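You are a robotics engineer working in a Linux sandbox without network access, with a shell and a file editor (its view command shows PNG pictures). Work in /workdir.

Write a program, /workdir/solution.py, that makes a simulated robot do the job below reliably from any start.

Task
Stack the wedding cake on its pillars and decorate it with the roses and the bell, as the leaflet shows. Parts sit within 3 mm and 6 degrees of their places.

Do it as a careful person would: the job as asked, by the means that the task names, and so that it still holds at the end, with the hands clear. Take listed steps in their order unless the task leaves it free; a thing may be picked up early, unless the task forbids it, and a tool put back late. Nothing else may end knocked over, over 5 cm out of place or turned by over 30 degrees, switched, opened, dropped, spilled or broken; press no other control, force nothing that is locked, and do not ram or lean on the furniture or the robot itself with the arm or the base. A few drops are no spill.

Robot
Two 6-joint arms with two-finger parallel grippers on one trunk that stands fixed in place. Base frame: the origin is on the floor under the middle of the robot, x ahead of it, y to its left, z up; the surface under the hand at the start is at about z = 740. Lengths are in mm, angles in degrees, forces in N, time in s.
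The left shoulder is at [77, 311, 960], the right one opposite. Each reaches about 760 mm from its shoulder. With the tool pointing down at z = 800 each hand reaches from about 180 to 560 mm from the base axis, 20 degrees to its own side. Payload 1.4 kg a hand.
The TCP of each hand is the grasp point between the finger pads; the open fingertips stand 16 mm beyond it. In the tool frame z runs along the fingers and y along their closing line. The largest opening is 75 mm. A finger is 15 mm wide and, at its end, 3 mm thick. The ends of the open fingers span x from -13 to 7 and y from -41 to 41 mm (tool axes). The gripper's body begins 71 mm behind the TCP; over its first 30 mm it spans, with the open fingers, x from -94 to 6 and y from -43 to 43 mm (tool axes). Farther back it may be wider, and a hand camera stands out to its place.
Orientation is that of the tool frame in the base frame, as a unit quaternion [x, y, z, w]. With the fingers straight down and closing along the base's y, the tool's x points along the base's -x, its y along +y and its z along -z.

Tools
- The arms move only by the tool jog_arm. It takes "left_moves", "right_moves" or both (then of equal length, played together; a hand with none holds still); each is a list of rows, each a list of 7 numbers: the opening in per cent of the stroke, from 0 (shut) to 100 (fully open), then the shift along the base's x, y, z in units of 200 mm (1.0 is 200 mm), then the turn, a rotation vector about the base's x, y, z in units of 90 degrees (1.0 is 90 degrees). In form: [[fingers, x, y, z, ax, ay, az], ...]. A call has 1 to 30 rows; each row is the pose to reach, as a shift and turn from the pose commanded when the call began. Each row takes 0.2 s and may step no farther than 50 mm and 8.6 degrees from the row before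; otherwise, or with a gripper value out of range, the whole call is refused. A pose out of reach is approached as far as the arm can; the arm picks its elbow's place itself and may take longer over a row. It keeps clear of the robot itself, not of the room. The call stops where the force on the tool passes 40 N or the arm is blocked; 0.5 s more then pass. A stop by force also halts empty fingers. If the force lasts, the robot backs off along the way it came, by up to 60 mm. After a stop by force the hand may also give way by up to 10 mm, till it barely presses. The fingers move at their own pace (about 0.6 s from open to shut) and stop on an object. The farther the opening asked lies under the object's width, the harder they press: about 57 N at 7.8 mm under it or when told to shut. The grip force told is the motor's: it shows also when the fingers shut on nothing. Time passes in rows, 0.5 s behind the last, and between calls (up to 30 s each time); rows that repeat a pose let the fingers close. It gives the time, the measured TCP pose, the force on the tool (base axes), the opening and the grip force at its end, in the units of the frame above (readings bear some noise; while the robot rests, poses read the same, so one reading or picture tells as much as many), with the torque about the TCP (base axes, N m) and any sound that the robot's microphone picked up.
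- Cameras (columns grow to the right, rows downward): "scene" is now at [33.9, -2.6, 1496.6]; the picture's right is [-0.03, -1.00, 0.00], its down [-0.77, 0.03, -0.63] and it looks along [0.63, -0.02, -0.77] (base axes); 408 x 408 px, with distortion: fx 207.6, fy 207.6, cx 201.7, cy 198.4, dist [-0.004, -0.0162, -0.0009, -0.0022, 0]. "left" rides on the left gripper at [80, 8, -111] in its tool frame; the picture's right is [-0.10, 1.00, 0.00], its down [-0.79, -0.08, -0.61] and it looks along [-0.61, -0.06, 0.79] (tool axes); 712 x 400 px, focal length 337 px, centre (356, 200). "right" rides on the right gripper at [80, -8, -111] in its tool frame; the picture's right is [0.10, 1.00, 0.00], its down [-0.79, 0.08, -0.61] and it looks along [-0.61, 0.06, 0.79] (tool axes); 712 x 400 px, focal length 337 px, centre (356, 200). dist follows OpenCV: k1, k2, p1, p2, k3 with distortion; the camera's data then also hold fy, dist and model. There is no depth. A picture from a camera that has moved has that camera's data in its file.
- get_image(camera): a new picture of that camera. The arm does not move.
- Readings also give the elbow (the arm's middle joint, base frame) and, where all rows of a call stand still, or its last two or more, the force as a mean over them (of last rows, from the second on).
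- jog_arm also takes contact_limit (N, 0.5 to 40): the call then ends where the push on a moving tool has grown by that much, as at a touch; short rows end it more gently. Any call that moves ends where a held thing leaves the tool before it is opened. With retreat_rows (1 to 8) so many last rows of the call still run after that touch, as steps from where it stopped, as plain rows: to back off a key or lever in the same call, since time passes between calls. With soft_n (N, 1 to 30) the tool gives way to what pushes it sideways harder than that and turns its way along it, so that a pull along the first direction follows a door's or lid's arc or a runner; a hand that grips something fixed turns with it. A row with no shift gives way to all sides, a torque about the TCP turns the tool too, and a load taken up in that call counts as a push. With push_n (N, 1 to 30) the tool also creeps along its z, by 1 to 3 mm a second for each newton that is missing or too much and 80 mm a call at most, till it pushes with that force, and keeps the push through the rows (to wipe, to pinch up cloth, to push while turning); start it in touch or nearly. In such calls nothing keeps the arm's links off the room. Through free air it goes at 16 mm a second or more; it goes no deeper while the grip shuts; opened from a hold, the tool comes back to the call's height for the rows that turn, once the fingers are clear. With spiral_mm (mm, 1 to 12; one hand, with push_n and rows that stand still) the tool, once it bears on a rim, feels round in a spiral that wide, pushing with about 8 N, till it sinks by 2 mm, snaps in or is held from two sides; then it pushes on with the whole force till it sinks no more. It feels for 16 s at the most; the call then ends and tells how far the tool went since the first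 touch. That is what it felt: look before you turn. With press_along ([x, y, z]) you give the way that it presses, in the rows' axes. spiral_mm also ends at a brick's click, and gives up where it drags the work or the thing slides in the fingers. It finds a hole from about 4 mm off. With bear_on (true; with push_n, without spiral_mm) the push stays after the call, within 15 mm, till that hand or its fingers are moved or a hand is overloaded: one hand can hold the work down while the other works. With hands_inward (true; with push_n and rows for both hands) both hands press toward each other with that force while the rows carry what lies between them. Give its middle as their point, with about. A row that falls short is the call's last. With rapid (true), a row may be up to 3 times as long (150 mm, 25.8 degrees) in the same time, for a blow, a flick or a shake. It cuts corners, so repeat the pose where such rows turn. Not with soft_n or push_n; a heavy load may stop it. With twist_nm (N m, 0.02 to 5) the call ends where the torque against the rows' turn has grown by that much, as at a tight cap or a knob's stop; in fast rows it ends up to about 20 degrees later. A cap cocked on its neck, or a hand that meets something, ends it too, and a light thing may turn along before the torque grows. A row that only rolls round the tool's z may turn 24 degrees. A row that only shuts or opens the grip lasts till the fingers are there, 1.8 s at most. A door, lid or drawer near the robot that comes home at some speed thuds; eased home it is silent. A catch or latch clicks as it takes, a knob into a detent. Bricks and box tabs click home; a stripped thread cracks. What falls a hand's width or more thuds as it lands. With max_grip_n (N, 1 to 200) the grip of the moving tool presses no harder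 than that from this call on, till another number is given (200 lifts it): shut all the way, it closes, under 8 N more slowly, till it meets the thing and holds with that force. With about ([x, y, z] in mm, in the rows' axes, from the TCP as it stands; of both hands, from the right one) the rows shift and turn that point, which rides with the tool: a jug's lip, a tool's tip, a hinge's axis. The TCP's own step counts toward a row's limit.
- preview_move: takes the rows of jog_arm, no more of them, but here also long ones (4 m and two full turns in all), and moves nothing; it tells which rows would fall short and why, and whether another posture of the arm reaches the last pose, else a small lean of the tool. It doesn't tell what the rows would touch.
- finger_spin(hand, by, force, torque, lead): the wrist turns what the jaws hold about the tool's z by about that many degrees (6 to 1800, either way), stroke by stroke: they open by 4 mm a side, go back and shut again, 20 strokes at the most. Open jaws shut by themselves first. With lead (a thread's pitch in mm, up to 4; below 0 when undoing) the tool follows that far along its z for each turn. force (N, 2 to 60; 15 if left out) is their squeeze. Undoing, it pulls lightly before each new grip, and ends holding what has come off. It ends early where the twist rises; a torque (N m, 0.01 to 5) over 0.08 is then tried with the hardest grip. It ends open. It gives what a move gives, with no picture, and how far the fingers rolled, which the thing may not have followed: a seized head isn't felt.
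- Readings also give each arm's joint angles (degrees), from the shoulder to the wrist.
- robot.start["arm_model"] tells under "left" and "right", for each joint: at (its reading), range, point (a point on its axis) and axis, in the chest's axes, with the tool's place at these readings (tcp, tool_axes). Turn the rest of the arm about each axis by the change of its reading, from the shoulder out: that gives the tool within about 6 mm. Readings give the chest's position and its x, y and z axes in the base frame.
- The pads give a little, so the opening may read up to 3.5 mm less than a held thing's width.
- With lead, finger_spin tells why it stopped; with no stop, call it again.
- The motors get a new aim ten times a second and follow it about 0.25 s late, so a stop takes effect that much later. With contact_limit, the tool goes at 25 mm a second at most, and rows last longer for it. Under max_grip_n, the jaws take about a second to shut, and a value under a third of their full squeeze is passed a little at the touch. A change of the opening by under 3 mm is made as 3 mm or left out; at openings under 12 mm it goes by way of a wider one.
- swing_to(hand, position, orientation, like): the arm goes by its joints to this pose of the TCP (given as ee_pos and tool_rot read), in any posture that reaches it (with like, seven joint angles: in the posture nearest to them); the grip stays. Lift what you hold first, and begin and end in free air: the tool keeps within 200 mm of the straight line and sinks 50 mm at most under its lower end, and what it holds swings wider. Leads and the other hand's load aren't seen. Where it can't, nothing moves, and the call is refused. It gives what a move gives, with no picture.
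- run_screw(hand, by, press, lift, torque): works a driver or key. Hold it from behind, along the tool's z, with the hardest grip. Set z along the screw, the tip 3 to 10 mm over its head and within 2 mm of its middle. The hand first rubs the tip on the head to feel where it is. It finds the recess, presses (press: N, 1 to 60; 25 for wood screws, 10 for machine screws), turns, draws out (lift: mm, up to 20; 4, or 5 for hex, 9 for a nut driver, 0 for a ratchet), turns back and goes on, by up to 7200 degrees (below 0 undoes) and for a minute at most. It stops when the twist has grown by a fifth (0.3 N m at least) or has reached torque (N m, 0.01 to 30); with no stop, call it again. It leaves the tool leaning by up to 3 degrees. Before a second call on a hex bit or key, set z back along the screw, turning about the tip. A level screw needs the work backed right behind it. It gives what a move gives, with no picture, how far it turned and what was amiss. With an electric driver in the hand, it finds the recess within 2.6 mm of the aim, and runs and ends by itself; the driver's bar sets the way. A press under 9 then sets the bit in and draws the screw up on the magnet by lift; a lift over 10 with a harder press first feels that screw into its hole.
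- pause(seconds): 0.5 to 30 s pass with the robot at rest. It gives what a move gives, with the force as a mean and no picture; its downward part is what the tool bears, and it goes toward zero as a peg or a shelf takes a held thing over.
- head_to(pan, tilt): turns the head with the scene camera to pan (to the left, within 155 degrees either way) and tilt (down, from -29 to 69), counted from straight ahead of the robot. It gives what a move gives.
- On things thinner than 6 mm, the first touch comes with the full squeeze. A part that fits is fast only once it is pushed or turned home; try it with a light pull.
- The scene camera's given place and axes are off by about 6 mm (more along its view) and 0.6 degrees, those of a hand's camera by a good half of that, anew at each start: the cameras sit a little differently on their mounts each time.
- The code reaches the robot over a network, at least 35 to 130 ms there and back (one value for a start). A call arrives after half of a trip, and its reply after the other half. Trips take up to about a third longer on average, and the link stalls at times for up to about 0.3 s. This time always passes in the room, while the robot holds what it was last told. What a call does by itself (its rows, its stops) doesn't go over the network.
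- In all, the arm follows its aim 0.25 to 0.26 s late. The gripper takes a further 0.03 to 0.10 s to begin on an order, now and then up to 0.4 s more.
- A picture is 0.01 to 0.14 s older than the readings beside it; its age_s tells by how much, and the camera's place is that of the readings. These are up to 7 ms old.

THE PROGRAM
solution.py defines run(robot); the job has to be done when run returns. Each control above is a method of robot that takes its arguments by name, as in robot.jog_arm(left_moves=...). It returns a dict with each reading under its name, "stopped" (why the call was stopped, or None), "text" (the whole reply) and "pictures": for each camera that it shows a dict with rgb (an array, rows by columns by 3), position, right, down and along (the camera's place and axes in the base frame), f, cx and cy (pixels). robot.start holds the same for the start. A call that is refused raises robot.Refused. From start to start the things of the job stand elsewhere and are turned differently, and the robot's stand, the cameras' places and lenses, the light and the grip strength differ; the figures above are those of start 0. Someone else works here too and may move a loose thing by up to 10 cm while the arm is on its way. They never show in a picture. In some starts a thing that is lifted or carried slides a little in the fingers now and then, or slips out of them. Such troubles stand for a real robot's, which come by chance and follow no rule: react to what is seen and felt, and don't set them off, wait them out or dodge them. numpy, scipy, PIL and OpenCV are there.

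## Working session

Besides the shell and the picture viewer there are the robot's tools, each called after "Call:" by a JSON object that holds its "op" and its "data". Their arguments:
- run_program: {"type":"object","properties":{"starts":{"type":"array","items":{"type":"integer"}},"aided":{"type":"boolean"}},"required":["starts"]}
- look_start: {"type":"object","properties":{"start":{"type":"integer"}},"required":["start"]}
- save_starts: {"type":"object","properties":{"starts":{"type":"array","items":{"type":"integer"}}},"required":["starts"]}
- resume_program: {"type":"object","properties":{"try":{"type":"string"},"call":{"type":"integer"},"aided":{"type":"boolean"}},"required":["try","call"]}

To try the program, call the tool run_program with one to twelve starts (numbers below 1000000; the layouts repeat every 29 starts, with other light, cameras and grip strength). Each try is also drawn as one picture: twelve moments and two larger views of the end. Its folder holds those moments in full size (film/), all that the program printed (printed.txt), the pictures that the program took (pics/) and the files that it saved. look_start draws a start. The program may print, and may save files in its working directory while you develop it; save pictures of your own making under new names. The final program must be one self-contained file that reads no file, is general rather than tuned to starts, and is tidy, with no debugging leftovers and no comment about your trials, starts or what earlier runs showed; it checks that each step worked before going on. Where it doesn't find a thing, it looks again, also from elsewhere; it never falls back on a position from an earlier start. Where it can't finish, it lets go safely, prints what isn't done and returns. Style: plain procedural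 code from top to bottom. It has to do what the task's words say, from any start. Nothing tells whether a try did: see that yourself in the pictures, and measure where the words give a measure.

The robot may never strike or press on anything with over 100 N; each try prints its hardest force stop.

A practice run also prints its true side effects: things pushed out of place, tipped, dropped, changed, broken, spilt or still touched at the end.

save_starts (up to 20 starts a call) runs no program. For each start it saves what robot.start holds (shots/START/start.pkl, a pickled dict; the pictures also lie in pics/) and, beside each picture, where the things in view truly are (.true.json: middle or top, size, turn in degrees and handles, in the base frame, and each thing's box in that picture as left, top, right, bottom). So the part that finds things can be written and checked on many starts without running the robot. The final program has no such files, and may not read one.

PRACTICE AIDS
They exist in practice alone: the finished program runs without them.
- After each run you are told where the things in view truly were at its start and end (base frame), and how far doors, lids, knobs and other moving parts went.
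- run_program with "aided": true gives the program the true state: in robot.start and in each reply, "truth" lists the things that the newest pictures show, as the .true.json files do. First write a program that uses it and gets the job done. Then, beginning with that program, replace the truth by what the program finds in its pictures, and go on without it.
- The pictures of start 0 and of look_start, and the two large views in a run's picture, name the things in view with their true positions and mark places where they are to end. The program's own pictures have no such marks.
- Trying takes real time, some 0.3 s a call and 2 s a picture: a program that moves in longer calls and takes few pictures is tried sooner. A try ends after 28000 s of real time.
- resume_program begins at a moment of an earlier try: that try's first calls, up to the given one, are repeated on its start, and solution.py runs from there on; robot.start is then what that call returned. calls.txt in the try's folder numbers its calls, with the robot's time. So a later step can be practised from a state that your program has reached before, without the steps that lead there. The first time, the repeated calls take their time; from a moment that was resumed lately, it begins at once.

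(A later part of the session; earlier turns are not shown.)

View /workdir/tmp/m.png

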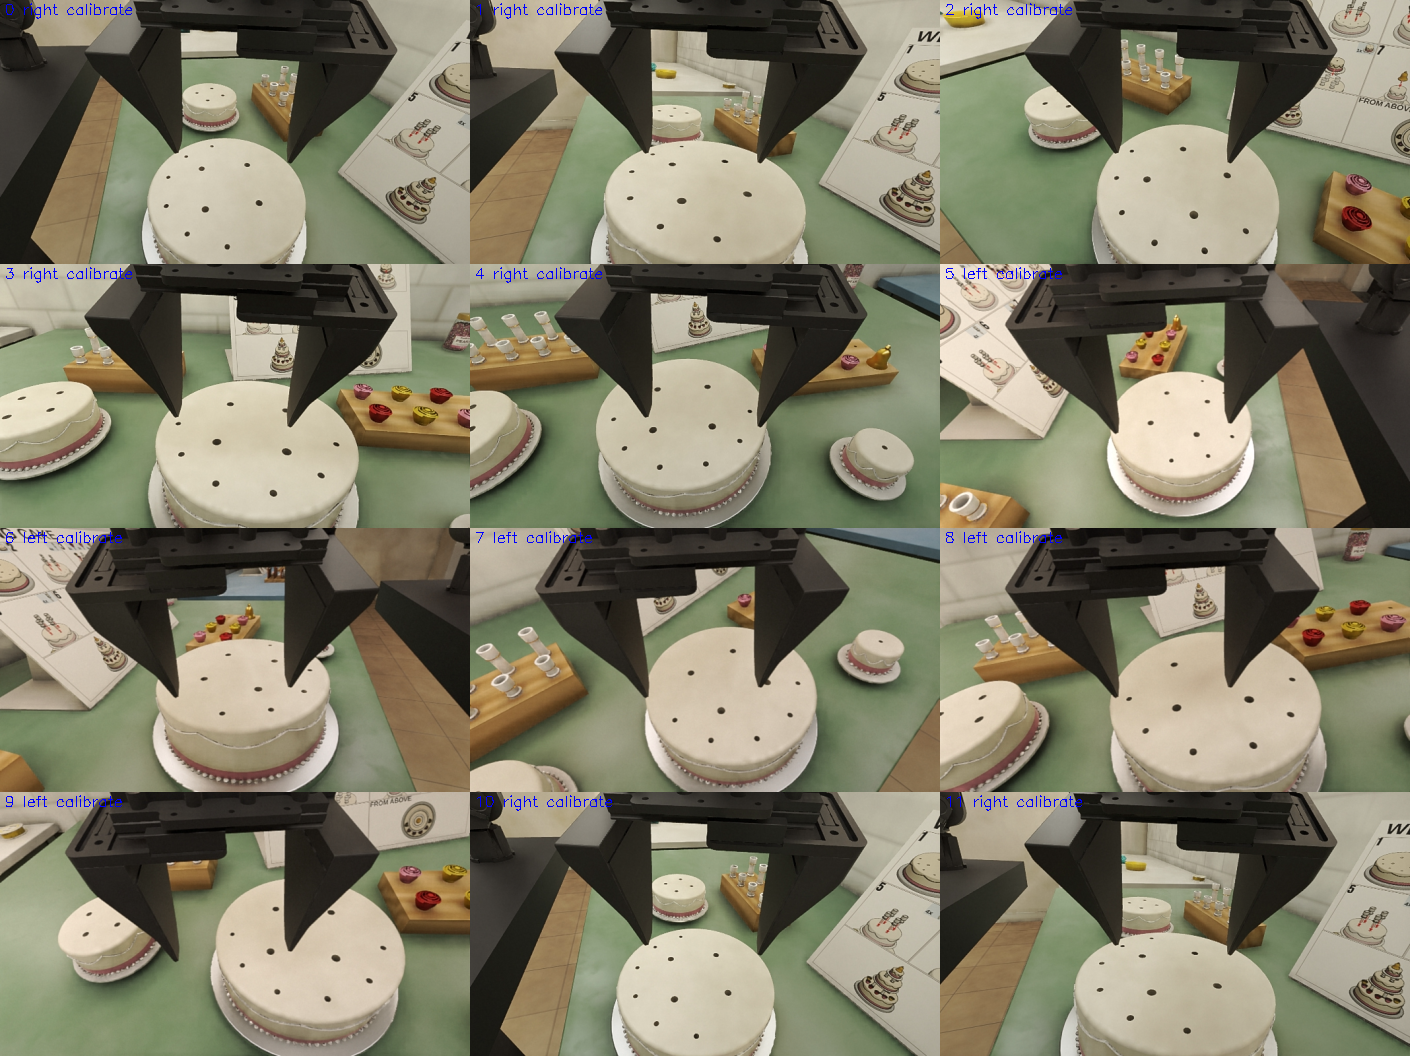

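```bash
cd /workdir; cat dev/cal.py; cat tmp/w.py
```

```text
# ---------------------------------------------------------------- calibration

# Where the left hand looks from: x and y from the cake's middle, z, heading and pitch. The right hand mirrors it.
VIEWPOINTS = [(-20, 90, 950, -70, 15), (-30, 80, 885, -65, 30), (-50, 30, 920, -30, 10),
              (-60, 0, 880, 0, 18), (-80, 30, 910, 15, 5)]


def calibrate(arms, cake):
    """Fit both arms' errors to pictures of the bottom tier's holes. Returns the tier's place and yaw, or None."""
    sightings = []
    for arm in arms:
        s, views, whites = arm["sign"], [], []
        set_fingers(arm, 75, rows=1)
        for x, y, z, heading, pitch in VIEWPOINTS:
            place = np.array([cake[0] + x, cake[1] + s * y, z])
            pitch = next((p for p in range(pitch, 60, 4) if to_reading(arm, place, attitude(s * heading, p), 2.5)), 60)
            travel(arm, place, attitude(s * heading, pitch))
            views.append(look(arm))
        travel(arm, [300, s * 330, 980], attitude(0, 10))
        find_lens(arm, views)
        for view in views:
            view = placed(arm, view, arm["errors"])
            spots = dark_spots(view)
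            seen, holes = match(on_level(view, spots, BOTTOM_TOP), HOLES["bottom"], cake, 0, 45, 60)
            if len(seen) >= 4:
                sightings.append((arms.index(arm), view, spots[seen], holes))
                columns, rows = np.clip(spots[seen] + [18, 0], 0, [711, 399]).astype(int).T
                icing = cv2.blur(view["rgb"], (5, 5))[rows, columns]
                whites += list(icing / icing[:, 1:2])
        if sum(sighting[0] == arms.index(arm) for sighting in sightings) < 4:
            print("few", [(s[0], len(s[3])) for s in sightings])  #D
            return None
        arm["white"] = np.median(whites, axis=0).astype(np.float32)
    prior = np.r_[arms[0]["errors"], arms[1]["errors"], cake[:2], 0]
    spread = np.r_[ERROR_SPREAD, ERROR_SPREAD, 15, 15, 30]
    play_spread = np.r_[0.4, 0.4, 0.3, np.radians([0.1, 0.1, 0.15])]

    def misfit(x):
        values = prior + x[:35] * spread
        holes = HOLES["bottom"] @ spin(values[34]).T + [values[32], values[33], BOTTOM_TOP]
        parts = [x]
        for (k, view, spots, which), loose in zip(sightings, x[35:].reshape(-1, 6) * play_spread):
            view = placed(arms[k], view, values[16 * k:16 * k + 16])
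            view = dict(view, at=view["at"] + loose[:3], axes=turn(loose[3:]) @ view["axes"])
            parts.append((project(view, holes[which]) - spots).ravel() / 0.3)
        return np.concatenate(parts)

    rough = least_squares(misfit, np.zeros(35 + 6 * len(sightings)), ftol=1e-3, max_nfev=10)
    fit = least_squares(misfit, rough.x, loss="soft_l1", f_scale=2, ftol=1e-3, max_nfev=15)
    values = prior + fit.x[:35] * spread
    if fit.cost > 100:
        print("bad", fit.cost)  #D
        return None
    arms[0]["errors"], arms[1]["errors"] = values[:16], values[16:32]
    print("cal", [(s[0], len(s[3])) for s in sightings], fit.cost, values[32:], "\n", values[:16], arms[0]["lens"], "\n", values[16:32], arms[1]["lens"])  #D
    return np.array([values[32], values[33], BOTTOM_TOP]), values[34]
import sys,time; sys.path.insert(0,'/workdir/dev')
from ld import *
for f in 'core cal parts scene peg tier top main'.split(): exec(open(f'/workdir/dev/{f}.py').read())
import json
def things(n):
    T=json.load(open(f'/workdir/shots/{n}/pics/000_scene.true.json'))
    return T if isinstance(T,list) else T.get('things',T)
L,R=new_arm(Fake(0),'left',None),new_arm(Fake(0),'right',None)
def world_of(n):
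    T=things(n); N={t['name']:t for t in T}
    W={'tiers':{},'stock':{'left':[],'right':[]},'racks':{}}
    for k in TIER_SHAPES:
        t=N[k+' tier']; W['tiers'][k]=new_tier(k,t['centre'],t['yaw']+90)
    for t in T:
        if t['name'] in('tall pillar','short pillar'): W['stock']['left'].append((t['name'],np.r_[t['centre'][:2],790.]))
        if t['name']=='bell topper': W['stock']['right']+=[(nm,np.r_[t['centre'][:2],770.]+spin(t['yaw']+90)@[a,b,0]) for nm,(a,b) in zip(np.random.RandomState(n).permutation(ROSE_ORDER),[(a,b) for a in (0,60) for b in (60,120,180)])]
        if t['name']=='bell topper': W['stock']['right'].append(('bell',np.r_[t['centre'][:2],770.]))
    W['racks']={k:[(*p[:2],35,p[2]) for _,p in v] for k,v in W['stock'].items()}; L['world']=R['world']=W
    return W
def views(run):
    return [dict(l['view'],rgb=l['view']['rgb'].astype(np.float32),tag=l['tag'],side=l['side'],width=l['width']) for l in load(run)['log'] if l['kind']=='view']
import copy
```

```bash
cd /workdir; cat dev/core.py
```

```text
"""Stack the wedding cake on its pillars and decorate it with the roses and the bell.

The arms' readings are off by some millimetres and degrees, so each arm is first calibrated on the holes of the bottom
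tier. A "true" pose is a reading corrected in that way; a pose is a place and a matrix of the tool's axes. Every part is
then brought to its hole under the hand's camera. Lengths are in mm and, but for joint angles, angles in degrees.
"""
import cv2
import numpy as np
from scipy.optimize import least_squares
from scipy.spatial.transform import Rotation

UP = np.array([0.0, 0.0, 1.0])
TABLE = 740.0

# The arms: which of the joints that are read can move, and how they give.
JOINTS = [0, 1, 3, 4, 5, 6]
FRICTION = np.radians([0.19, 0.34, 0.3, 0.28, 0.22, 0.2])
STIFFNESS = np.array([80.0, 80, 80, 10, 10, 10])
FINGER_TIP = np.array([5.8, 39.2, 14.6])
NO_LOAD = np.zeros((0, 4))

# An arm's errors: six joint offsets, six joints' flex per N m, the first joint's backlash, three turns of the camera.
USUAL_ERRORS = np.r_[np.zeros(6), [0, 0.05, 0, 0.45, 0.6, 0.4], 0.11, np.zeros(3)]
ERROR_SPREAD = np.r_[[0.6, 1, 1, 1, 1, 2], [0.01, 0.04, 0.05, 0.2, 0.4, 0.4], 0.025, [0.3] * 3]

# The tiers: radius of plate, radius of cake and height; how high each stands in the stack; the holes in their tops.
TIER_SHAPES = {"bottom": (118, 100, 76.5), "middle": (72, 60, 66), "top": (42, 30, 56)}
STACK_RISES = (0, 114.5, 198.5)
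BOTTOM_TOP = TABLE + TIER_SHAPES["bottom"][2]
CORNERS = np.array([(1, 1, 0), (1, -1, 0), (-1, -1, 0), (-1, 1, 0)])
ROSE_HOLES = [(-80 * np.cos(a), 80 * np.sin(a), 0) for a in np.radians([80, 48, 16, -16, -48, -80])]
HOLES = {"bottom": np.vstack([32.5 * CORNERS, ROSE_HOLES]), "middle": 21.2 * CORNERS, "top": np.zeros((1, 3))}
ROSE_ORDER = ["yellow rose", "pink rose", "red rose", "red rose", "pink rose", "yellow rose"]


class Failed(Exception):
    """A step could not be done."""


def turn(vector):
    return cv2.Rodrigues(np.asarray(vector, float))[0]


def turn_of(matrix):
    return Rotation.from_matrix(matrix).as_rotvec()


def spin(degrees):
    return turn([0, 0, np.radians(degrees)])


def tidy(matrix):
    """The rotation nearest to a matrix."""
    u, _, vt = np.linalg.svd(matrix)
    return u @ vt


def attitude(heading, pitch, roll=0.0):
    """Tool axes: fingers down, swung forward by pitch, rolled about themselves, facing heading."""
    return spin(heading) @ turn([0, np.radians(180 - pitch), 0]) @ spin(roll)


def norm(vector):
    return float(np.linalg.norm(vector))


# ---------------------------------------------------------------- arm model

def new_arm(robot, side, world):
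    """All that is known of one arm: its model, its errors and its state."""
    model = robot.start["arm_model"][side]
    chest = np.array(robot.start["chest position"], float)
    axes = np.array(model["axis"])[JOINTS]
    s = 1 if side == "left" else -1
    camera = [[-0.0975 * s, -0.787, -0.609], [0.995, -0.0768 * s, -0.0597 * s], [0, -0.612, 0.791]]
    arm = {
        "robot": robot, "world": world, "side": side, "sign": s,
        "zero": np.radians(np.array(model["at"])[JOINTS]),
        "range": np.radians(np.array(model["range"])[JOINTS]),
        "points": np.array(model["point"])[JOINTS] + chest,
        "axes": axes / np.linalg.norm(axes, axis=1)[:, None],
        "tcp": np.array(model["tcp"]) + chest,
        "tool": tidy(np.array(model["tool_axes"]).T),
        "mount": np.array([80.5, 7.9 * s, -111.1]),
        "mount_axes": tidy(np.array(camera)),
        "lens": np.array([80.5, 7.9 * s, -111.1]),
        "errors": USUAL_ERRORS.copy(),
        "q": np.zeros(6), "slack": 0.0, "opening": 75.0, "sag": np.zeros(3), "push": np.zeros(6), "depth": 0.0,
        "load": NO_LOAD, "white": np.ones(3, np.float32),
    }
    take_reading(arm, robot.start)
    arm["aim"] = arm["read"]
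    return arm


def take_reading(arm, reply):
    """Note the arm's pose, joints and opening, and on which side of its backlash the first joint lies."""
    side = arm["side"]
    arm["read"] = (np.array(reply[side + "_ee_pos"], float), Rotation.from_quat(reply[side + "_tool_rot"]).as_matrix())
    rounded = np.radians(np.array(reply[side + "_joint angles"])[JOINTS])
    q = solve(arm, *arm["read"], rounded, -9)
    q = rounded if q is None else q
    arm["slack"] = float(np.clip(arm["slack"] + np.degrees(q[0] - arm["q"][0]) / arm["errors"][12], -1, 1))
    arm["q"] = q
    arm["width"] = reply[side + "_width"]
    arm["force"] = np.array(reply[side + "_force"], float)  #D


def chain(arm, q):
    """Tool place and axes, and each joint's axis and point, at joint angles q."""
    rot, shift, axes, points = np.eye(3), np.zeros(3), [], []
    for axis, point, angle in zip(arm["axes"], arm["points"], q - arm["zero"]):
        axes.append(rot @ axis)
        points.append(rot @ point + shift)
        step = turn(axis * angle)
        shift = rot @ (point - step @ point) + shift
        rot = rot @ step
    return rot @ arm["tcp"] + shift, rot @ arm["tool"], np.array(axes), np.array(points)


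def solve(arm, place, rot, q, margin):
    """Joint angles near q for a tool pose, a margin (degrees) inside their ranges, or None where it is out of reach."""
    low, high = arm["range"][:, 0] + np.radians(margin), arm["range"][:, 1] - np.radians(margin)
    for _ in range(50):
        p, r, axes, points = chain(arm, q)
        miss = np.r_[place - p, 200 * turn_of(rot @ r.T)]
        if norm(miss) < 0.05:
            return q
        jac = np.vstack([np.cross(axes, p - points).T, 200 * axes.T])
        step = np.linalg.solve(jac.T @ jac + 25 * np.eye(6), jac.T @ miss)
        q = np.clip(q + step * min(1, 0.4 / np.abs(step).max()), low, high)
    return None


def effort(arm, q):
    """The joints' torques (N m) for the force and the moment (N mm) with which the tool is meant to push."""
    p, _, axes, points = chain(arm, q)
    return (np.cross(axes, p - points) @ arm["push"][:3] + axes @ arm["push"][3:]) / 1000


def error_terms(arm, q):
    """How the joints' offsets, their flex under load and the first joint's backlash shift and turn the tool."""
    p, r, axes, points = chain(arm, q)
    masses = [(1.5, (points[1] + points[2]) / 2), (1.0, (points[2] + points[3]) / 2),
              (0.45, points[4]), (0.4, points[5]), (0.75, p + r @ [-35, 0, -95])]
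    torque = np.array([sum(axes[i] @ np.cross(at - points[i], -0.00981 * kg * UP) for kg, at in masses[max(i - 1, 0):])
                       for i in range(6)])
    jac = np.radians(np.vstack([np.cross(axes, p - points).T, axes.T]))
    return np.c_[jac, jac * (torque - effort(arm, q)), -jac[:, 0] * arm["slack"]]


def true_pose(arm, read=None, terms=None, errors=None):
    place, rot = arm["read"] if read is None else read
    terms = error_terms(arm, arm["q"]) if terms is None else terms
    off = terms @ (arm["errors"] if errors is None else errors)[:13]
    return place + off[:3], turn(off[3:]) @ rot


def to_reading(arm, place, rot, margin=0.5):
    """The reading, and its joint angles, at which the tool truly has this pose."""
    s = arm["sign"]
    starts = [arm["q"], np.radians([0, 45, 100, 20, 90, 0]), np.radians([-30 * s, 45, 120, 20, 60, -90 * s])]
    q = next((q for q in (solve(arm, place, rot, start, -4) for start in starts) if q is not None), None)
    if q is None:
        return None
    off = error_terms(arm, q) @ arm["errors"][:13]
    place, rot = place - off[:3], turn(-off[3:]) @ rot
    q = solve(arm, place, rot, q, margin)
    return None if q is None else (place, rot, q)


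# ---------------------------------------------------------------- moving

def play_together(arms, paths, **options):
    """Send each tool through its poses, one a row. Returns why they stopped, or None."""
    for first in range(0, len(paths[0]), 30):
        parts = [path[first:first + 30] for path in paths]
        moves = {}
        for arm, part in zip(arms, parts):
            place, rot = arm["aim"]
            rows = [[arm["opening"] / 0.75, *((p - place) / 200), *(turn_of(r @ rot.T) / (np.pi / 2))] for p, r in part]
            moves[arm["side"] + "_moves"] = np.array(rows).tolist()
        reply = arms[0]["robot"].jog_arm(**moves, **options)
        for arm, part in zip(arms, parts):
            take_reading(arm, reply)
            arm["aim"] = part[-1]
        short = any(norm(arm["aim"][0] - arm["read"][0]) > 40 + 10 * norm(arm["push"][:3]) for arm in arms)
        if reply["stopped"] or short:
            for arm in arms:
                arm["aim"] = arm["read"]
            return reply["stopped"] or "fell short"
    return None


def play(arm, poses, **options):
    return play_together([arm], [poses], **options)


def line(start, end, step):
    """Poses from start to end, at most step apart."""
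    (p0, r0), (p1, r1) = start, end
    swing = turn_of(r1 @ r0.T)
    count = int(max(1, np.ceil(norm(p1 - p0) / step), np.ceil(np.degrees(norm(swing)) / min(7, step / 2))))
    return [(p0 + (p1 - p0) * k / count, turn(swing * k / count) @ r0) for k in range(1, count + 1)]


def route(arm, goal, extra):
    """Joint angles on the way to goal that keep extra above the higher end for most of the way."""
    ends, way = [chain(arm, q)[0][2] for q in (arm["q"], goal)], []
    wait = min(0.25, extra / 100)
    for share in np.linspace(0, 1, 61)[1:-1]:
        q = arm["q"] + (goal - arm["q"]) * np.sin(np.clip((share - wait) / (1 - 2 * wait), 0, 1) * np.pi / 2) ** 2
        place, rot = chain(arm, q)[:2]
        rise = np.interp(share, [0, 0.3, 0.7, 1], [ends[0], max(ends) + extra, max(ends) + extra, ends[1]]) - place[2]
        lifted = (solve(arm, place + lift * UP, rot, q, 2.5) for lift in np.arange(rise, 0, -8))
        way.append(next((found for found in lifted if found is not None), q))
    return way + [goal]


def travel(arm, place, rot):
    """Move by the joints to a true pose, over whatever stands in the way."""
    goal = to_reading(arm, np.asarray(place, float), rot)
    if goal is None:
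        raise Failed("the %s arm cannot reach %s" % (arm["side"], np.round(place)))
    posts, ways = posts_of(arm["world"]), []
    enough = min([16] + [clearance(arm, q, arm["opening"], posts) for q in (arm["q"], goal[2])]) - 1
    for extra in (0, 12, 30, 60):
        way = route(arm, goal[2], extra)
        ways.append((min(clearance(arm, q, arm["opening"], posts) for q in way), way))
        if ways[-1][0] > enough:
            break
    if max(w[0] for w in ways) < min(enough, 8): print("route", [round(w[0]) for w in ways], round(enough))  #D
    poses = [arm["aim"]]
    for share, q in zip(np.linspace(0, 1, 60), max(ways, key=lambda item: item[0])[1]):
        place, rot = chain(arm, q)[:2]
        step = min(36, 10 + 120 * share, 130 - 120 * share)
        if share == 1 or norm(place - poses[-1][0]) > step or np.degrees(norm(turn_of(rot @ poses[-1][1].T))) > 5:
            poses += line(poses[-1], (place, rot), 48)
    stopped = play(arm, poses[1:] + poses[-1:] * 5)
    if stopped:
        raise Failed("the %s arm did not get through (%s)" % (arm["side"], stopped))


def guided(arm, poses, pushes=None):
    """Aims that bring the tool through true poses in spite of the joints' friction, pushing at each as told."""
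    last, aims = arm["q"], []
    for (place, rot), arm["push"] in zip(poses, pushes or [np.zeros(6)] * len(poses)):
        goal = to_reading(arm, place, rot)
        if goal is None:
            raise Failed("the %s arm cannot reach %s" % (arm["side"], np.round(place)))
        q = goal[2]
        way = np.clip((q - last) / np.radians(0.02) + (q - arm["q"]) / np.radians(5), -1, 1)
        lead = FRICTION * way + effort(arm, q) / STIFFNESS
        lead[0] += np.radians(arm["errors"][12]) * (way[0] - arm["slack"])
        last = q
        aims += line(aims[-1] if aims else arm["aim"], chain(arm, q + lead)[:2], 45)
    return aims + aims[-1:]


def glide(arm, *stops, step=12.0, learn=0.6):
    """Straight, exact moves through true poses. Later moves allow for the share learn of what this one misses by."""
    poses = [true_pose(arm)]
    for stop in stops:
        poses += line(poses[-1], stop, step)
    stopped = play(arm, guided(arm, [(place + arm["sag"], rot) for place, rot in poses[1:]]))
    place, rot = true_pose(arm)
    miss = stops[-1][0] - place + (stops[-1][1] - rot) @ [15, 0, 50]
    if not stopped:
        arm["sag"] = np.clip(arm["sag"] + learn * miss * [1, 1, 0.5], -5, 5)


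def set_fingers(arm, opening, rows=3, **options):
    arm["opening"] = opening
    play(arm, [arm["aim"]] * rows, **options)


# ---------------------------------------------------------------- cameras

def look(arm):
    """A picture of the hand's camera with the true poses of tool and camera."""
    picture = arm["robot"].get_image(camera=arm["side"])["pictures"][arm["side"]]
    rot = tidy(np.c_[picture["right"], picture["down"], picture["along"]]) @ arm["mount_axes"].T
    view = {"rgb": picture["rgb"].astype(np.float32), "f": picture["f"], "white": arm["white"],
            "middle": np.array([picture["cx"], picture["cy"]]) - 0.5,
            "read": (picture["position"] - rot @ arm["mount"], rot), "terms": error_terms(arm, arm["q"])}
    return placed(arm, view, arm["errors"])


def placed(arm, view, errors):
    place, rot = true_pose(arm, view["read"], view["terms"], errors)
    axes = rot @ arm["mount_axes"] @ turn(np.radians(errors[13:]))
    return dict(view, tool=(place, rot), at=place + rot @ arm["lens"], axes=axes)


def project(view, points):
    local = (np.asarray(points, float) - view["at"]) @ view["axes"]
    return local[..., :2] / local[..., 2:] * view["f"] + view["middle"]


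def rays(view, pixels):
    flat = (np.asarray(pixels, float) - view["middle"]) / view["f"]
    return np.concatenate([flat, np.ones_like(flat[..., :1])], axis=-1) @ view["axes"].T


def on_level(view, pixels, height):
    """The points at this height that show at these pixels."""
    ray = rays(view, pixels)
    return view["at"] + ray * (height - view["at"][2]) / ray[..., 2:]


def dark_spots(view):
    """Middles of small dark spots on an even, bright ground."""
    grey = np.pad(view["rgb"].mean(2), 5, mode="edge")
    ground = cv2.morphologyEx(cv2.GaussianBlur(grey, (0, 0), 1), cv2.MORPH_CLOSE, np.ones((33, 33)))
    count, labels, boxes, _ = cv2.connectedComponentsWithStats((grey < 0.72 * ground).astype(np.uint8))
    spots = []
    for i in range(1, count):
        x, y, w, h, area = boxes[i]
        border = min(x, y, grey.shape[1] - x - w, grey.shape[0] - y - h)
        if area < max(10, 0.55 * w * h) or max(w, h) > 32 or border < 6:
            continue
        window = np.s_[y - 5:y + h + 5, x - 5:x + w + 5]
        spot = (labels[window] == i).astype(np.uint8)
        ring = grey[window][cv2.dilate(spot, np.ones((9, 9))) > cv2.dilate(spot, np.ones((5, 5)))]
        dim, level, bright = np.percentile(ring, [18, 50, 90])
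        if level < 100 or bright - dim > 0.2 * level:
            continue
        weight = np.clip((0.85 - grey[window] / level) / 0.25, 0, 1) * cv2.dilate(spot, np.ones((5, 5)))
        moments = cv2.moments(weight.astype(np.float32))
        if moments["m00"] > 6:
            spots.append((x - 10 + moments["m10"] / moments["m00"], y - 10 + moments["m01"] / moments["m00"]))
    return np.array(spots).reshape(-1, 2)


def match(found, pattern, near, yaw, reach, swing, slack=3.5):
    """Pair found points (x, y) with a rigid pattern lying near the given place and yaw. Returns the pairs' indices."""
    found, pattern = found[:, 0] + 1j * found[:, 1], pattern[:, 0] + 1j * pattern[:, 1]
    expected = np.exp(1j * np.radians(yaw))
    guesses = [(i, a, expected) for i in range(len(found)) for a in range(len(pattern))]
    guesses += [(i, a, (found[j] - found[i]) / (pattern[b] - pattern[a])) for i, a, _ in guesses
                for j in range(i) for b in range(len(pattern)) if b != a]
    best, best_score = np.zeros((2, 0), int), 0
    for i, a, factor in guesses:
        middle = found[i] - factor * pattern[a]
        away, turned = abs(middle - complex(*near[:2])), abs(np.angle(factor / expected, deg=True))
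        if abs(abs(factor) - 1) > 0.1 or away > reach or turned > swing:
            continue
        gaps = np.abs(found[:, None] - middle - factor * pattern)
        score = np.clip(1.5 - gaps.min(0) / slack, 0, 1).sum() - 0.2 * (away / reach + turned / swing)
        if score > best_score:
            paired = np.nonzero(gaps.min(0) < 1.5 * slack)[0]
            best, best_score = np.array([gaps.argmin(0)[paired], paired]), score
    return best


def finger_tips(bright):
    """Where the tips of the two open fingers show in a picture."""
    tips = []
    for left in (215, 395):
        window = bright[115:235, left:left + 105]
        _, labels = cv2.connectedComponents((window < np.percentile(window[-25:], 25) + 30).astype(np.uint8))
        rows, columns = np.nonzero(labels == np.bincount(labels[-1][labels[-1] > 0]).argmax())
        y, x = rows.min() + 115, int(round(columns[rows <= rows.min() + 1].mean())) + left
        patch = bright[y - 6:y + 12, x - 12:x + 13]
        level = (np.median(patch[:4]) + np.median(patch[10:14, 11:14])) / 2
        rows, columns = np.nonzero(cv2.resize(patch, None, fx=8, fy=8, interpolation=cv2.INTER_CUBIC) < level)
        tips.append(((columns[:1024].mean() + 0.5) / 8 + x - 12.5, (rows[:1024].mean() + 0.5) / 8 + y - 6.5))
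    return np.array(tips)


def find_lens(arm, views):
    """The camera's place on the gripper, from where it sees the open fingertips."""
    tips = finger_tips(np.median([view["rgb"].max(2) for view in views], axis=0))
    lines = rays(dict(views[0], axes=arm["mount_axes"]), tips)
    across = [np.eye(3) - np.outer(ray, ray) / (ray @ ray) for ray in lines]
    ends = [FINGER_TIP * [1, -1, 1], FINGER_TIP]
    arm["lens"] = np.linalg.solve(across[0] + across[1], across[0] @ ends[0] + across[1] @ ends[1])
```

```bash
cd /workdir; cat dev/main.py; cat dev/ld.py; cat dev/dbg.py; cat runs/052_start60/dbg.txt; cat runs/052_start60/printed.txt
```

```text
# ---------------------------------------------------------------- the job

def new_tier(name, place, yaw):
    """A tier on the table: the middle of its top, its yaw, its holes, and the parts in them by the holes' numbers."""
    top = np.r_[place[:2], TABLE + TIER_SHAPES[name][2]]
    return {"name": name, "top": top, "yaw": yaw, "holes": HOLES[name], "filled": {}}


def prepare(robot, world, left, right):
    """Find the three tiers, and calibrate both arms on the bottom one while it stands still."""
    for pan, tilt in ((0, 55), (0, 55), (0, 55), (10, 50), (-10, 50)):
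        robot.head_to(pan=pan, tilt=tilt)
        park(right)
        park(left)
        places = find_tiers(head_view(robot), [["bottom"], ["middle"], ["top"]])
        print("head", places)  #D
        fitted = calibrate([right, left], places["bottom"]) if len(places) == 3 else None
        if fitted and norm(find_tiers(head_view(robot), [["bottom"]]).get("bottom", 0) - places["bottom"]) < 4:
            break
    else:
        raise Failed("the cake was not found")
    world["head error"] = fitted[0][:2] - places["bottom"]
    for name, place in places.items():
        world["tiers"][name] = new_tier(name, place + world["head error"], fitted[1] if name == "bottom" else 0)


def set_pillars(arm, helper, name, tier):
    """Plant four pillars, the farthest first."""
    for k in sorted(range(4), key=lambda k: -norm(hole_of(tier, k) - arm["points"][0])):
        decorate(arm, helper, name, tier, k)
    park(arm)


def run(robot):
    """Do the leaflet's steps in their order."""
    world = {"tiers": {}, "stock": {"left": [], "right": []}, "racks": {"left": [], "right": []}}
    left, right, tiers = new_arm(robot, "left", world), new_arm(robot, "right", world), world["tiers"]
    to_do = ["tall pillars", "roses", "middle tier", "short pillars", "top tier", "bell"]
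    try:
        prepare(robot, world, left, right)
        mark("prepared", left, right, W=world)  #D
        set_pillars(left, right, "tall pillar", tiers["bottom"])
        to_do.remove("tall pillars")
        mark("tall", left, right, W=world)  #D
        for k, name in enumerate(ROSE_ORDER, 4):
            decorate(right, left, name, tiers["bottom"], k)
        park(right)
        to_do.remove("roses")
        mark("roses", left, right, W=world)  #D
        stack_middle(left, right)
        to_do.remove("middle tier")
        mark("middle", left, right, W=world)  #D
        set_pillars(left, right, "short pillar", tiers["middle"])
        to_do.remove("short pillars")
        mark("shorts", left, right, W=world)  #D
        stack_top(right)
        to_do.remove("top tier")
        mark("top", left, right, W=world)  #D
        decorate(right, left, "bell", tiers["top"], 0)
        to_do.remove("bell")
    except (Failed, robot.Refused) as reason:
        print("Stopped, as %s. Not done: %s." % (reason, ", ".join(to_do)))
        mark("stopped", left, right, W=world)  #D
    for arm in (right, left):
        try:
            park(arm)
        except (Failed, robot.Refused) as reason:
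            print("The %s hand was not withdrawn, as %s." % (arm["side"], reason))
import sys,pickle
import numpy as np
np.set_printoptions(suppress=True,linewidth=200,precision=2)
def load(run):
    import cv2
    d=pickle.load(open(f'/workdir/runs/{run}/log.pkl','rb'))
    for l in d['log']:
        if l['kind']=='view' and l['view']['rgb'].ndim<3: l['view']['rgb']=cv2.imdecode(l['view']['rgb'],1)
    return d
class Fake:
    def __init__(s,n=0): s.start=pickle.load(open(f'/workdir/shots/{n}/start.pkl','rb'))


# ======== dev logging
import sys, pickle, base64, copy
np.set_printoptions(suppress=True, linewidth=200, precision=2)
LOG = []
CALLS = [0]
MARKS = {}
NOTE = ['']
HEADS = set()
import builtins
_out = []
def print(*a, **k):
    _out.append(' '.join(str(x) for x in a))
    if a and str(a[0]).startswith(('Stopped', 'STOP', '>', 'The ')): builtins.print(*a)
class Counted:
    def __init__(s, robot): s.r = robot; s.start = robot.start
    def __getattr__(s, n):
        if n == 'Refused': return s.r.Refused
        def f(**k):
            out = getattr(s.r, n)(**k)
            CALLS[0] += 1
            head = out.get('text', '').split('time_s')[0].strip()
            if n == 'jog_arm' and head not in HEADS: HEADS.add(head); print('TEXT', CALLS[0], head[:300])
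            return out
        return f
_look, _play = look, play_together
def look(arm, tag=None):
    v = _look(arm)
    LOG.append(dict(kind='view', call=CALLS[0], side=arm['side'], tag=tag or sys._getframe(1).f_code.co_name, width=arm['width'], lens=arm['lens'].copy(), view=dict(v, rgb=v['rgb'].astype(np.uint8)), note=NOTE[0]))
    return v
def play_together(arms, paths, **o):
    r = _play(arms, paths, **o)
    for arm, poses in zip(arms, paths):
        LOG.append(dict(kind='play', call=CALLS[0], side=arm['side'], aim=poses[-1], read=arm['read'], q=arm['q'], force=arm['force'], width=arm['width'], stop=r, true=true_pose(arm)))
    if r: print('STOP', r)
    return r
def mark(name, L, R, **state):
    play(L, [L['aim']])
    MARKS[name] = copy.deepcopy(dict(call=CALLS[0], L=dict(L, robot=None), R=dict(R, robot=None), state=state))
    print('MARK', name, CALLS[0])
def restore(robot):
    m = pickle.loads(base64.b64decode(STATE))
    m['L']['robot'] = m['R']['robot'] = robot
    CALLS[0] = m['call']
    for n, t in m['state']['W']['tiers'].items(): t['name'] = n
    m['state']['W'].setdefault('head error', np.zeros(2))
    for a in (m['L'], m['R']): a['world'] = m['state']['W']; a.setdefault('depth', 0.0)
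    return m['L'], m['R'], m['state']
def save(**k):
    for l in LOG:
        if l["kind"] == "view": l["view"] = {a: b for a, b in l["view"].items() if not isinstance(a, tuple)}; l["view"]["rgb"] = cv2.imencode(".jpg", l["view"]["rgb"], [cv2.IMWRITE_JPEG_QUALITY, 98, cv2.IMWRITE_JPEG_SAMPLING_FACTOR, cv2.IMWRITE_JPEG_SAMPLING_FACTOR_444])[1]
    open('dbg.txt', 'w').write('\n'.join(_out) + '\n')
    pickle.dump(dict(log=LOG, marks=MARKS, **k), open('log.pkl', 'wb'))
def show(arm, t=''):
    p, r = true_pose(arm)
    print(t, arm['side'], 'true', p.round(1), 'lag', (arm['read'][0] - arm['aim'][0]).round(1), np.degrees(turn_of(arm['read'][1] @ arm['aim'][1].T)).round(1), 'F', arm['force'], 'w', arm['width'], 'q', np.degrees(arm['q']).round())
def truth(robot, camera='scene'):
    return robot.get_image(camera=camera).get('truth')
def thing(robot, name, camera='scene'):
    r = [t for t in truth(robot, camera) if t['name'] == name]
    return r[0] if r else None
def tr(arm, p, a, tag=None):
    try:
        travel(arm, p, a); show(arm)
        if tag: return look(arm, tag)
    except Failed as e: print(e)
job = run
def experiment(robot): job(robot)
def run(robot):
    try: experiment(Counted(robot))
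    finally: save()
def T(robot, name='middle tier'):
    t=thing(robot,name); print('      TRUE',t and (t['centre'],t['yaw'],t['tilt']))
TEXT 2 
  tiers ['bottom'] (0.5832902193069458, array([381.06, -38.28, 740.  ]))
  tiers ['middle'] (0.674049973487854, array([412.89, 235.74, 740.  ]))
  tiers ['top'] (0.7247129678726196, array([ 297.61, -256.34,  740.  ]))
head {'bottom': array([381.06, -38.28]), 'middle': array([412.89, 235.74]), 'top': array([ 297.61, -256.34])}
few [(0, 10), (0, 10), (0, 10), (0, 9), (0, 9), (1, 7), (1, 8), (1, 8)]
  tiers ['bottom'] (0.5824881792068481, array([380.91, -38.79, 740.  ]))
  tiers ['middle'] (0.672583281993866, array([412.78, 235.47, 740.  ]))
  tiers ['top'] (0.7273025512695312, array([ 297.84, -256.17,  740.  ]))
head {'bottom': array([380.91, -38.79]), 'middle': array([412.78, 235.47]), 'top': array([ 297.84, -256.17])}
few [(0, 10), (0, 10), (0, 10), (0, 9), (0, 9), (1, 7), (1, 8), (1, 8)]
  tiers ['bottom'] (0.5857126116752625, array([380.91, -38.79, 740.  ]))
  tiers ['middle'] (0.673742413520813, array([412.89, 235.74, 740.  ]))
  tiers ['top'] (0.7204378843307495, array([ 297.61, -256.34,  740.  ]))
head {'bottom': array([380.91, -38.79]), 'middle': array([412.89, 235.74]), 'top': array([ 297.61, -256.34])}
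few [(0, 10), (0, 10), (0, 10), (0, 9), (0, 9), (1, 7), (1, 8), (1, 8)]
  tiers ['bottom'] (0.5920892357826233, array([379.93, -39.69, 740.  ]))
  tiers ['middle'] (0.6982390880584717, array([410.26, 233.5 , 740.  ]))
  tiers ['top'] (0.7247598171234131, array([ 296.56, -257.08,  740.  ]))
head {'bottom': array([379.93, -39.69]), 'middle': array([410.26, 233.5 ]), 'top': array([ 296.56, -257.08])}
few [(0, 10), (0, 10), (0, 10), (0, 9), (0, 9), (1, 7), (1, 8), (1, 8)]
  tiers ['bottom'] (0.5885441303253174, array([383.66, -38.4 , 740.  ]))
  tiers ['middle'] (0.72116619348526, array([414.78, 236.02, 740.  ]))
  tiers ['top'] (0.7825132608413696, array([ 299.93, -256.1 ,  740.  ]))
head {'bottom': array([383.66, -38.4 ]), 'middle': array([414.78, 236.02]), 'top': array([ 299.93, -256.1 ])}
few [(0, 10), (0, 10), (0, 10), (0, 9), (0, 9), (1, 7), (1, 8), (1, 8)]
Stopped, as the cake was not found. Not done: tall pillars, roses, middle tier, short pillars, top tier, bell.
MARK stopped 141
Stopped, as the cake was not found. Not done: tall pillars, roses, middle tier, short pillars, top tier, bell.
```

```bash
cd /workdir; cat dev/scene.py
```

```text
# ---------------------------------------------------------------- the table from the head

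def head_view(robot):
    """A picture from the head, freed of distortion and balanced on the white of the cake."""
    picture = robot.get_image(camera="scene")["pictures"]["scene"]
    f, distortion = picture["f"], np.array(picture.get("dist", [0.0] * 5))
    lens = np.array([[f, 0, picture["cx"] - 0.5], [0, picture.get("fy", f), picture["cy"] - 0.5], [0, 0, 1]])
    plain = np.array([[2 * f, 0, 400], [0, 2 * f, 400], [0, 0, 1]])
    maps = cv2.initUndistortRectifyMap(lens, distortion, None, plain, (800, 800), cv2.CV_32FC1)
    view = {"rgb": cv2.remap(picture["rgb"], *maps, cv2.INTER_CUBIC).astype(np.float32),
            "f": 2 * f, "middle": np.array([400.0, 400.0]), "at": np.array(picture["position"], float),
            "axes": tidy(np.c_[picture["right"], picture["down"], picture["along"]])}
    view["ground"] = on_level(view, np.dstack(np.meshgrid(np.arange(800), np.arange(800))), TABLE + 30)
    x, y = view["ground"][..., 0], view["ground"][..., 1]
    middle = view["rgb"][(x > 280) & (x < 560) & (np.abs(y) < 300)]
    view["white"] = np.median(middle[middle.min(1) > np.percentile(middle.min(1), 88)], axis=0) / 230
    view["table"] = (x > 230) & (x < 780) & (np.abs(y) < 560)
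    return view


def tier_profile(name, rise):
    plate, cake, height = TIER_SHAPES[name]
    return [(rise + 8, plate), (rise + 12, plate), (rise + 12, cake), (rise + height, cake)]


def find_tiers(view, stacks):
    """Places (x, y) of stacks of tiers, the larger given first, by the name of the tier that stands on the table."""
    pale = (view["rgb"] / view["white"]).min(2)
    ground = np.median(pale[view["table"]])
    white, found = np.clip((pale - ground) / (205 - ground), 0, 1), {}
    for stack in stacks:
        part = {"profile": sum(map(tier_profile, stack, STACK_RISES), [(0, 1)] * 3), "rings": ()}
        marks, best = edges(white, 8), (0, None)
        for x, y in np.mgrid[300:601:100, -400:401:100].reshape(2, -1).T:
            seat = np.array([x, y, TABLE])
            for reach in (35, 5):
                score, step = peak(slide(marks, outline(view, part, seat, UP)["body"], [], reach, 8))
                seat = on_level(view, project(view, seat + 25 * UP) + step, TABLE + 25) - 25 * UP
            if score > best[0] and 220 < seat[0] < 640:
                best = (score, seat)
        print("  tiers", stack, best)  #D
        if best[0] < 0.3:
            continue
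        found[stack[0]] = best[1][:2]
        covered = stencil(outline(view, part, best[1], UP)["body"], [], np.zeros(2), (800, 800))
        white *= 1 - cv2.dilate(covered, np.ones((5, 5)))
    return found


def find_rack(view, sign):
    """Points (x, y) of the wooden rack on one side of the table, or None."""
    wood = ((likeness(view, WOOD) > 0.5) & view["table"] & (sign * view["ground"][..., 1] > 0)).astype(np.uint8)
    wood = cv2.morphologyEx(cv2.morphologyEx(wood, cv2.MORPH_OPEN, np.ones((3, 3))), cv2.MORPH_CLOSE, np.ones((9, 9)))
    count, labels, boxes, _ = cv2.connectedComponentsWithStats(wood)
    if count < 2 or boxes[1:, 4].max() < 500:
        return None
    return view["ground"][labels == 1 + boxes[1:, 4].argmax()][:, :2]
```

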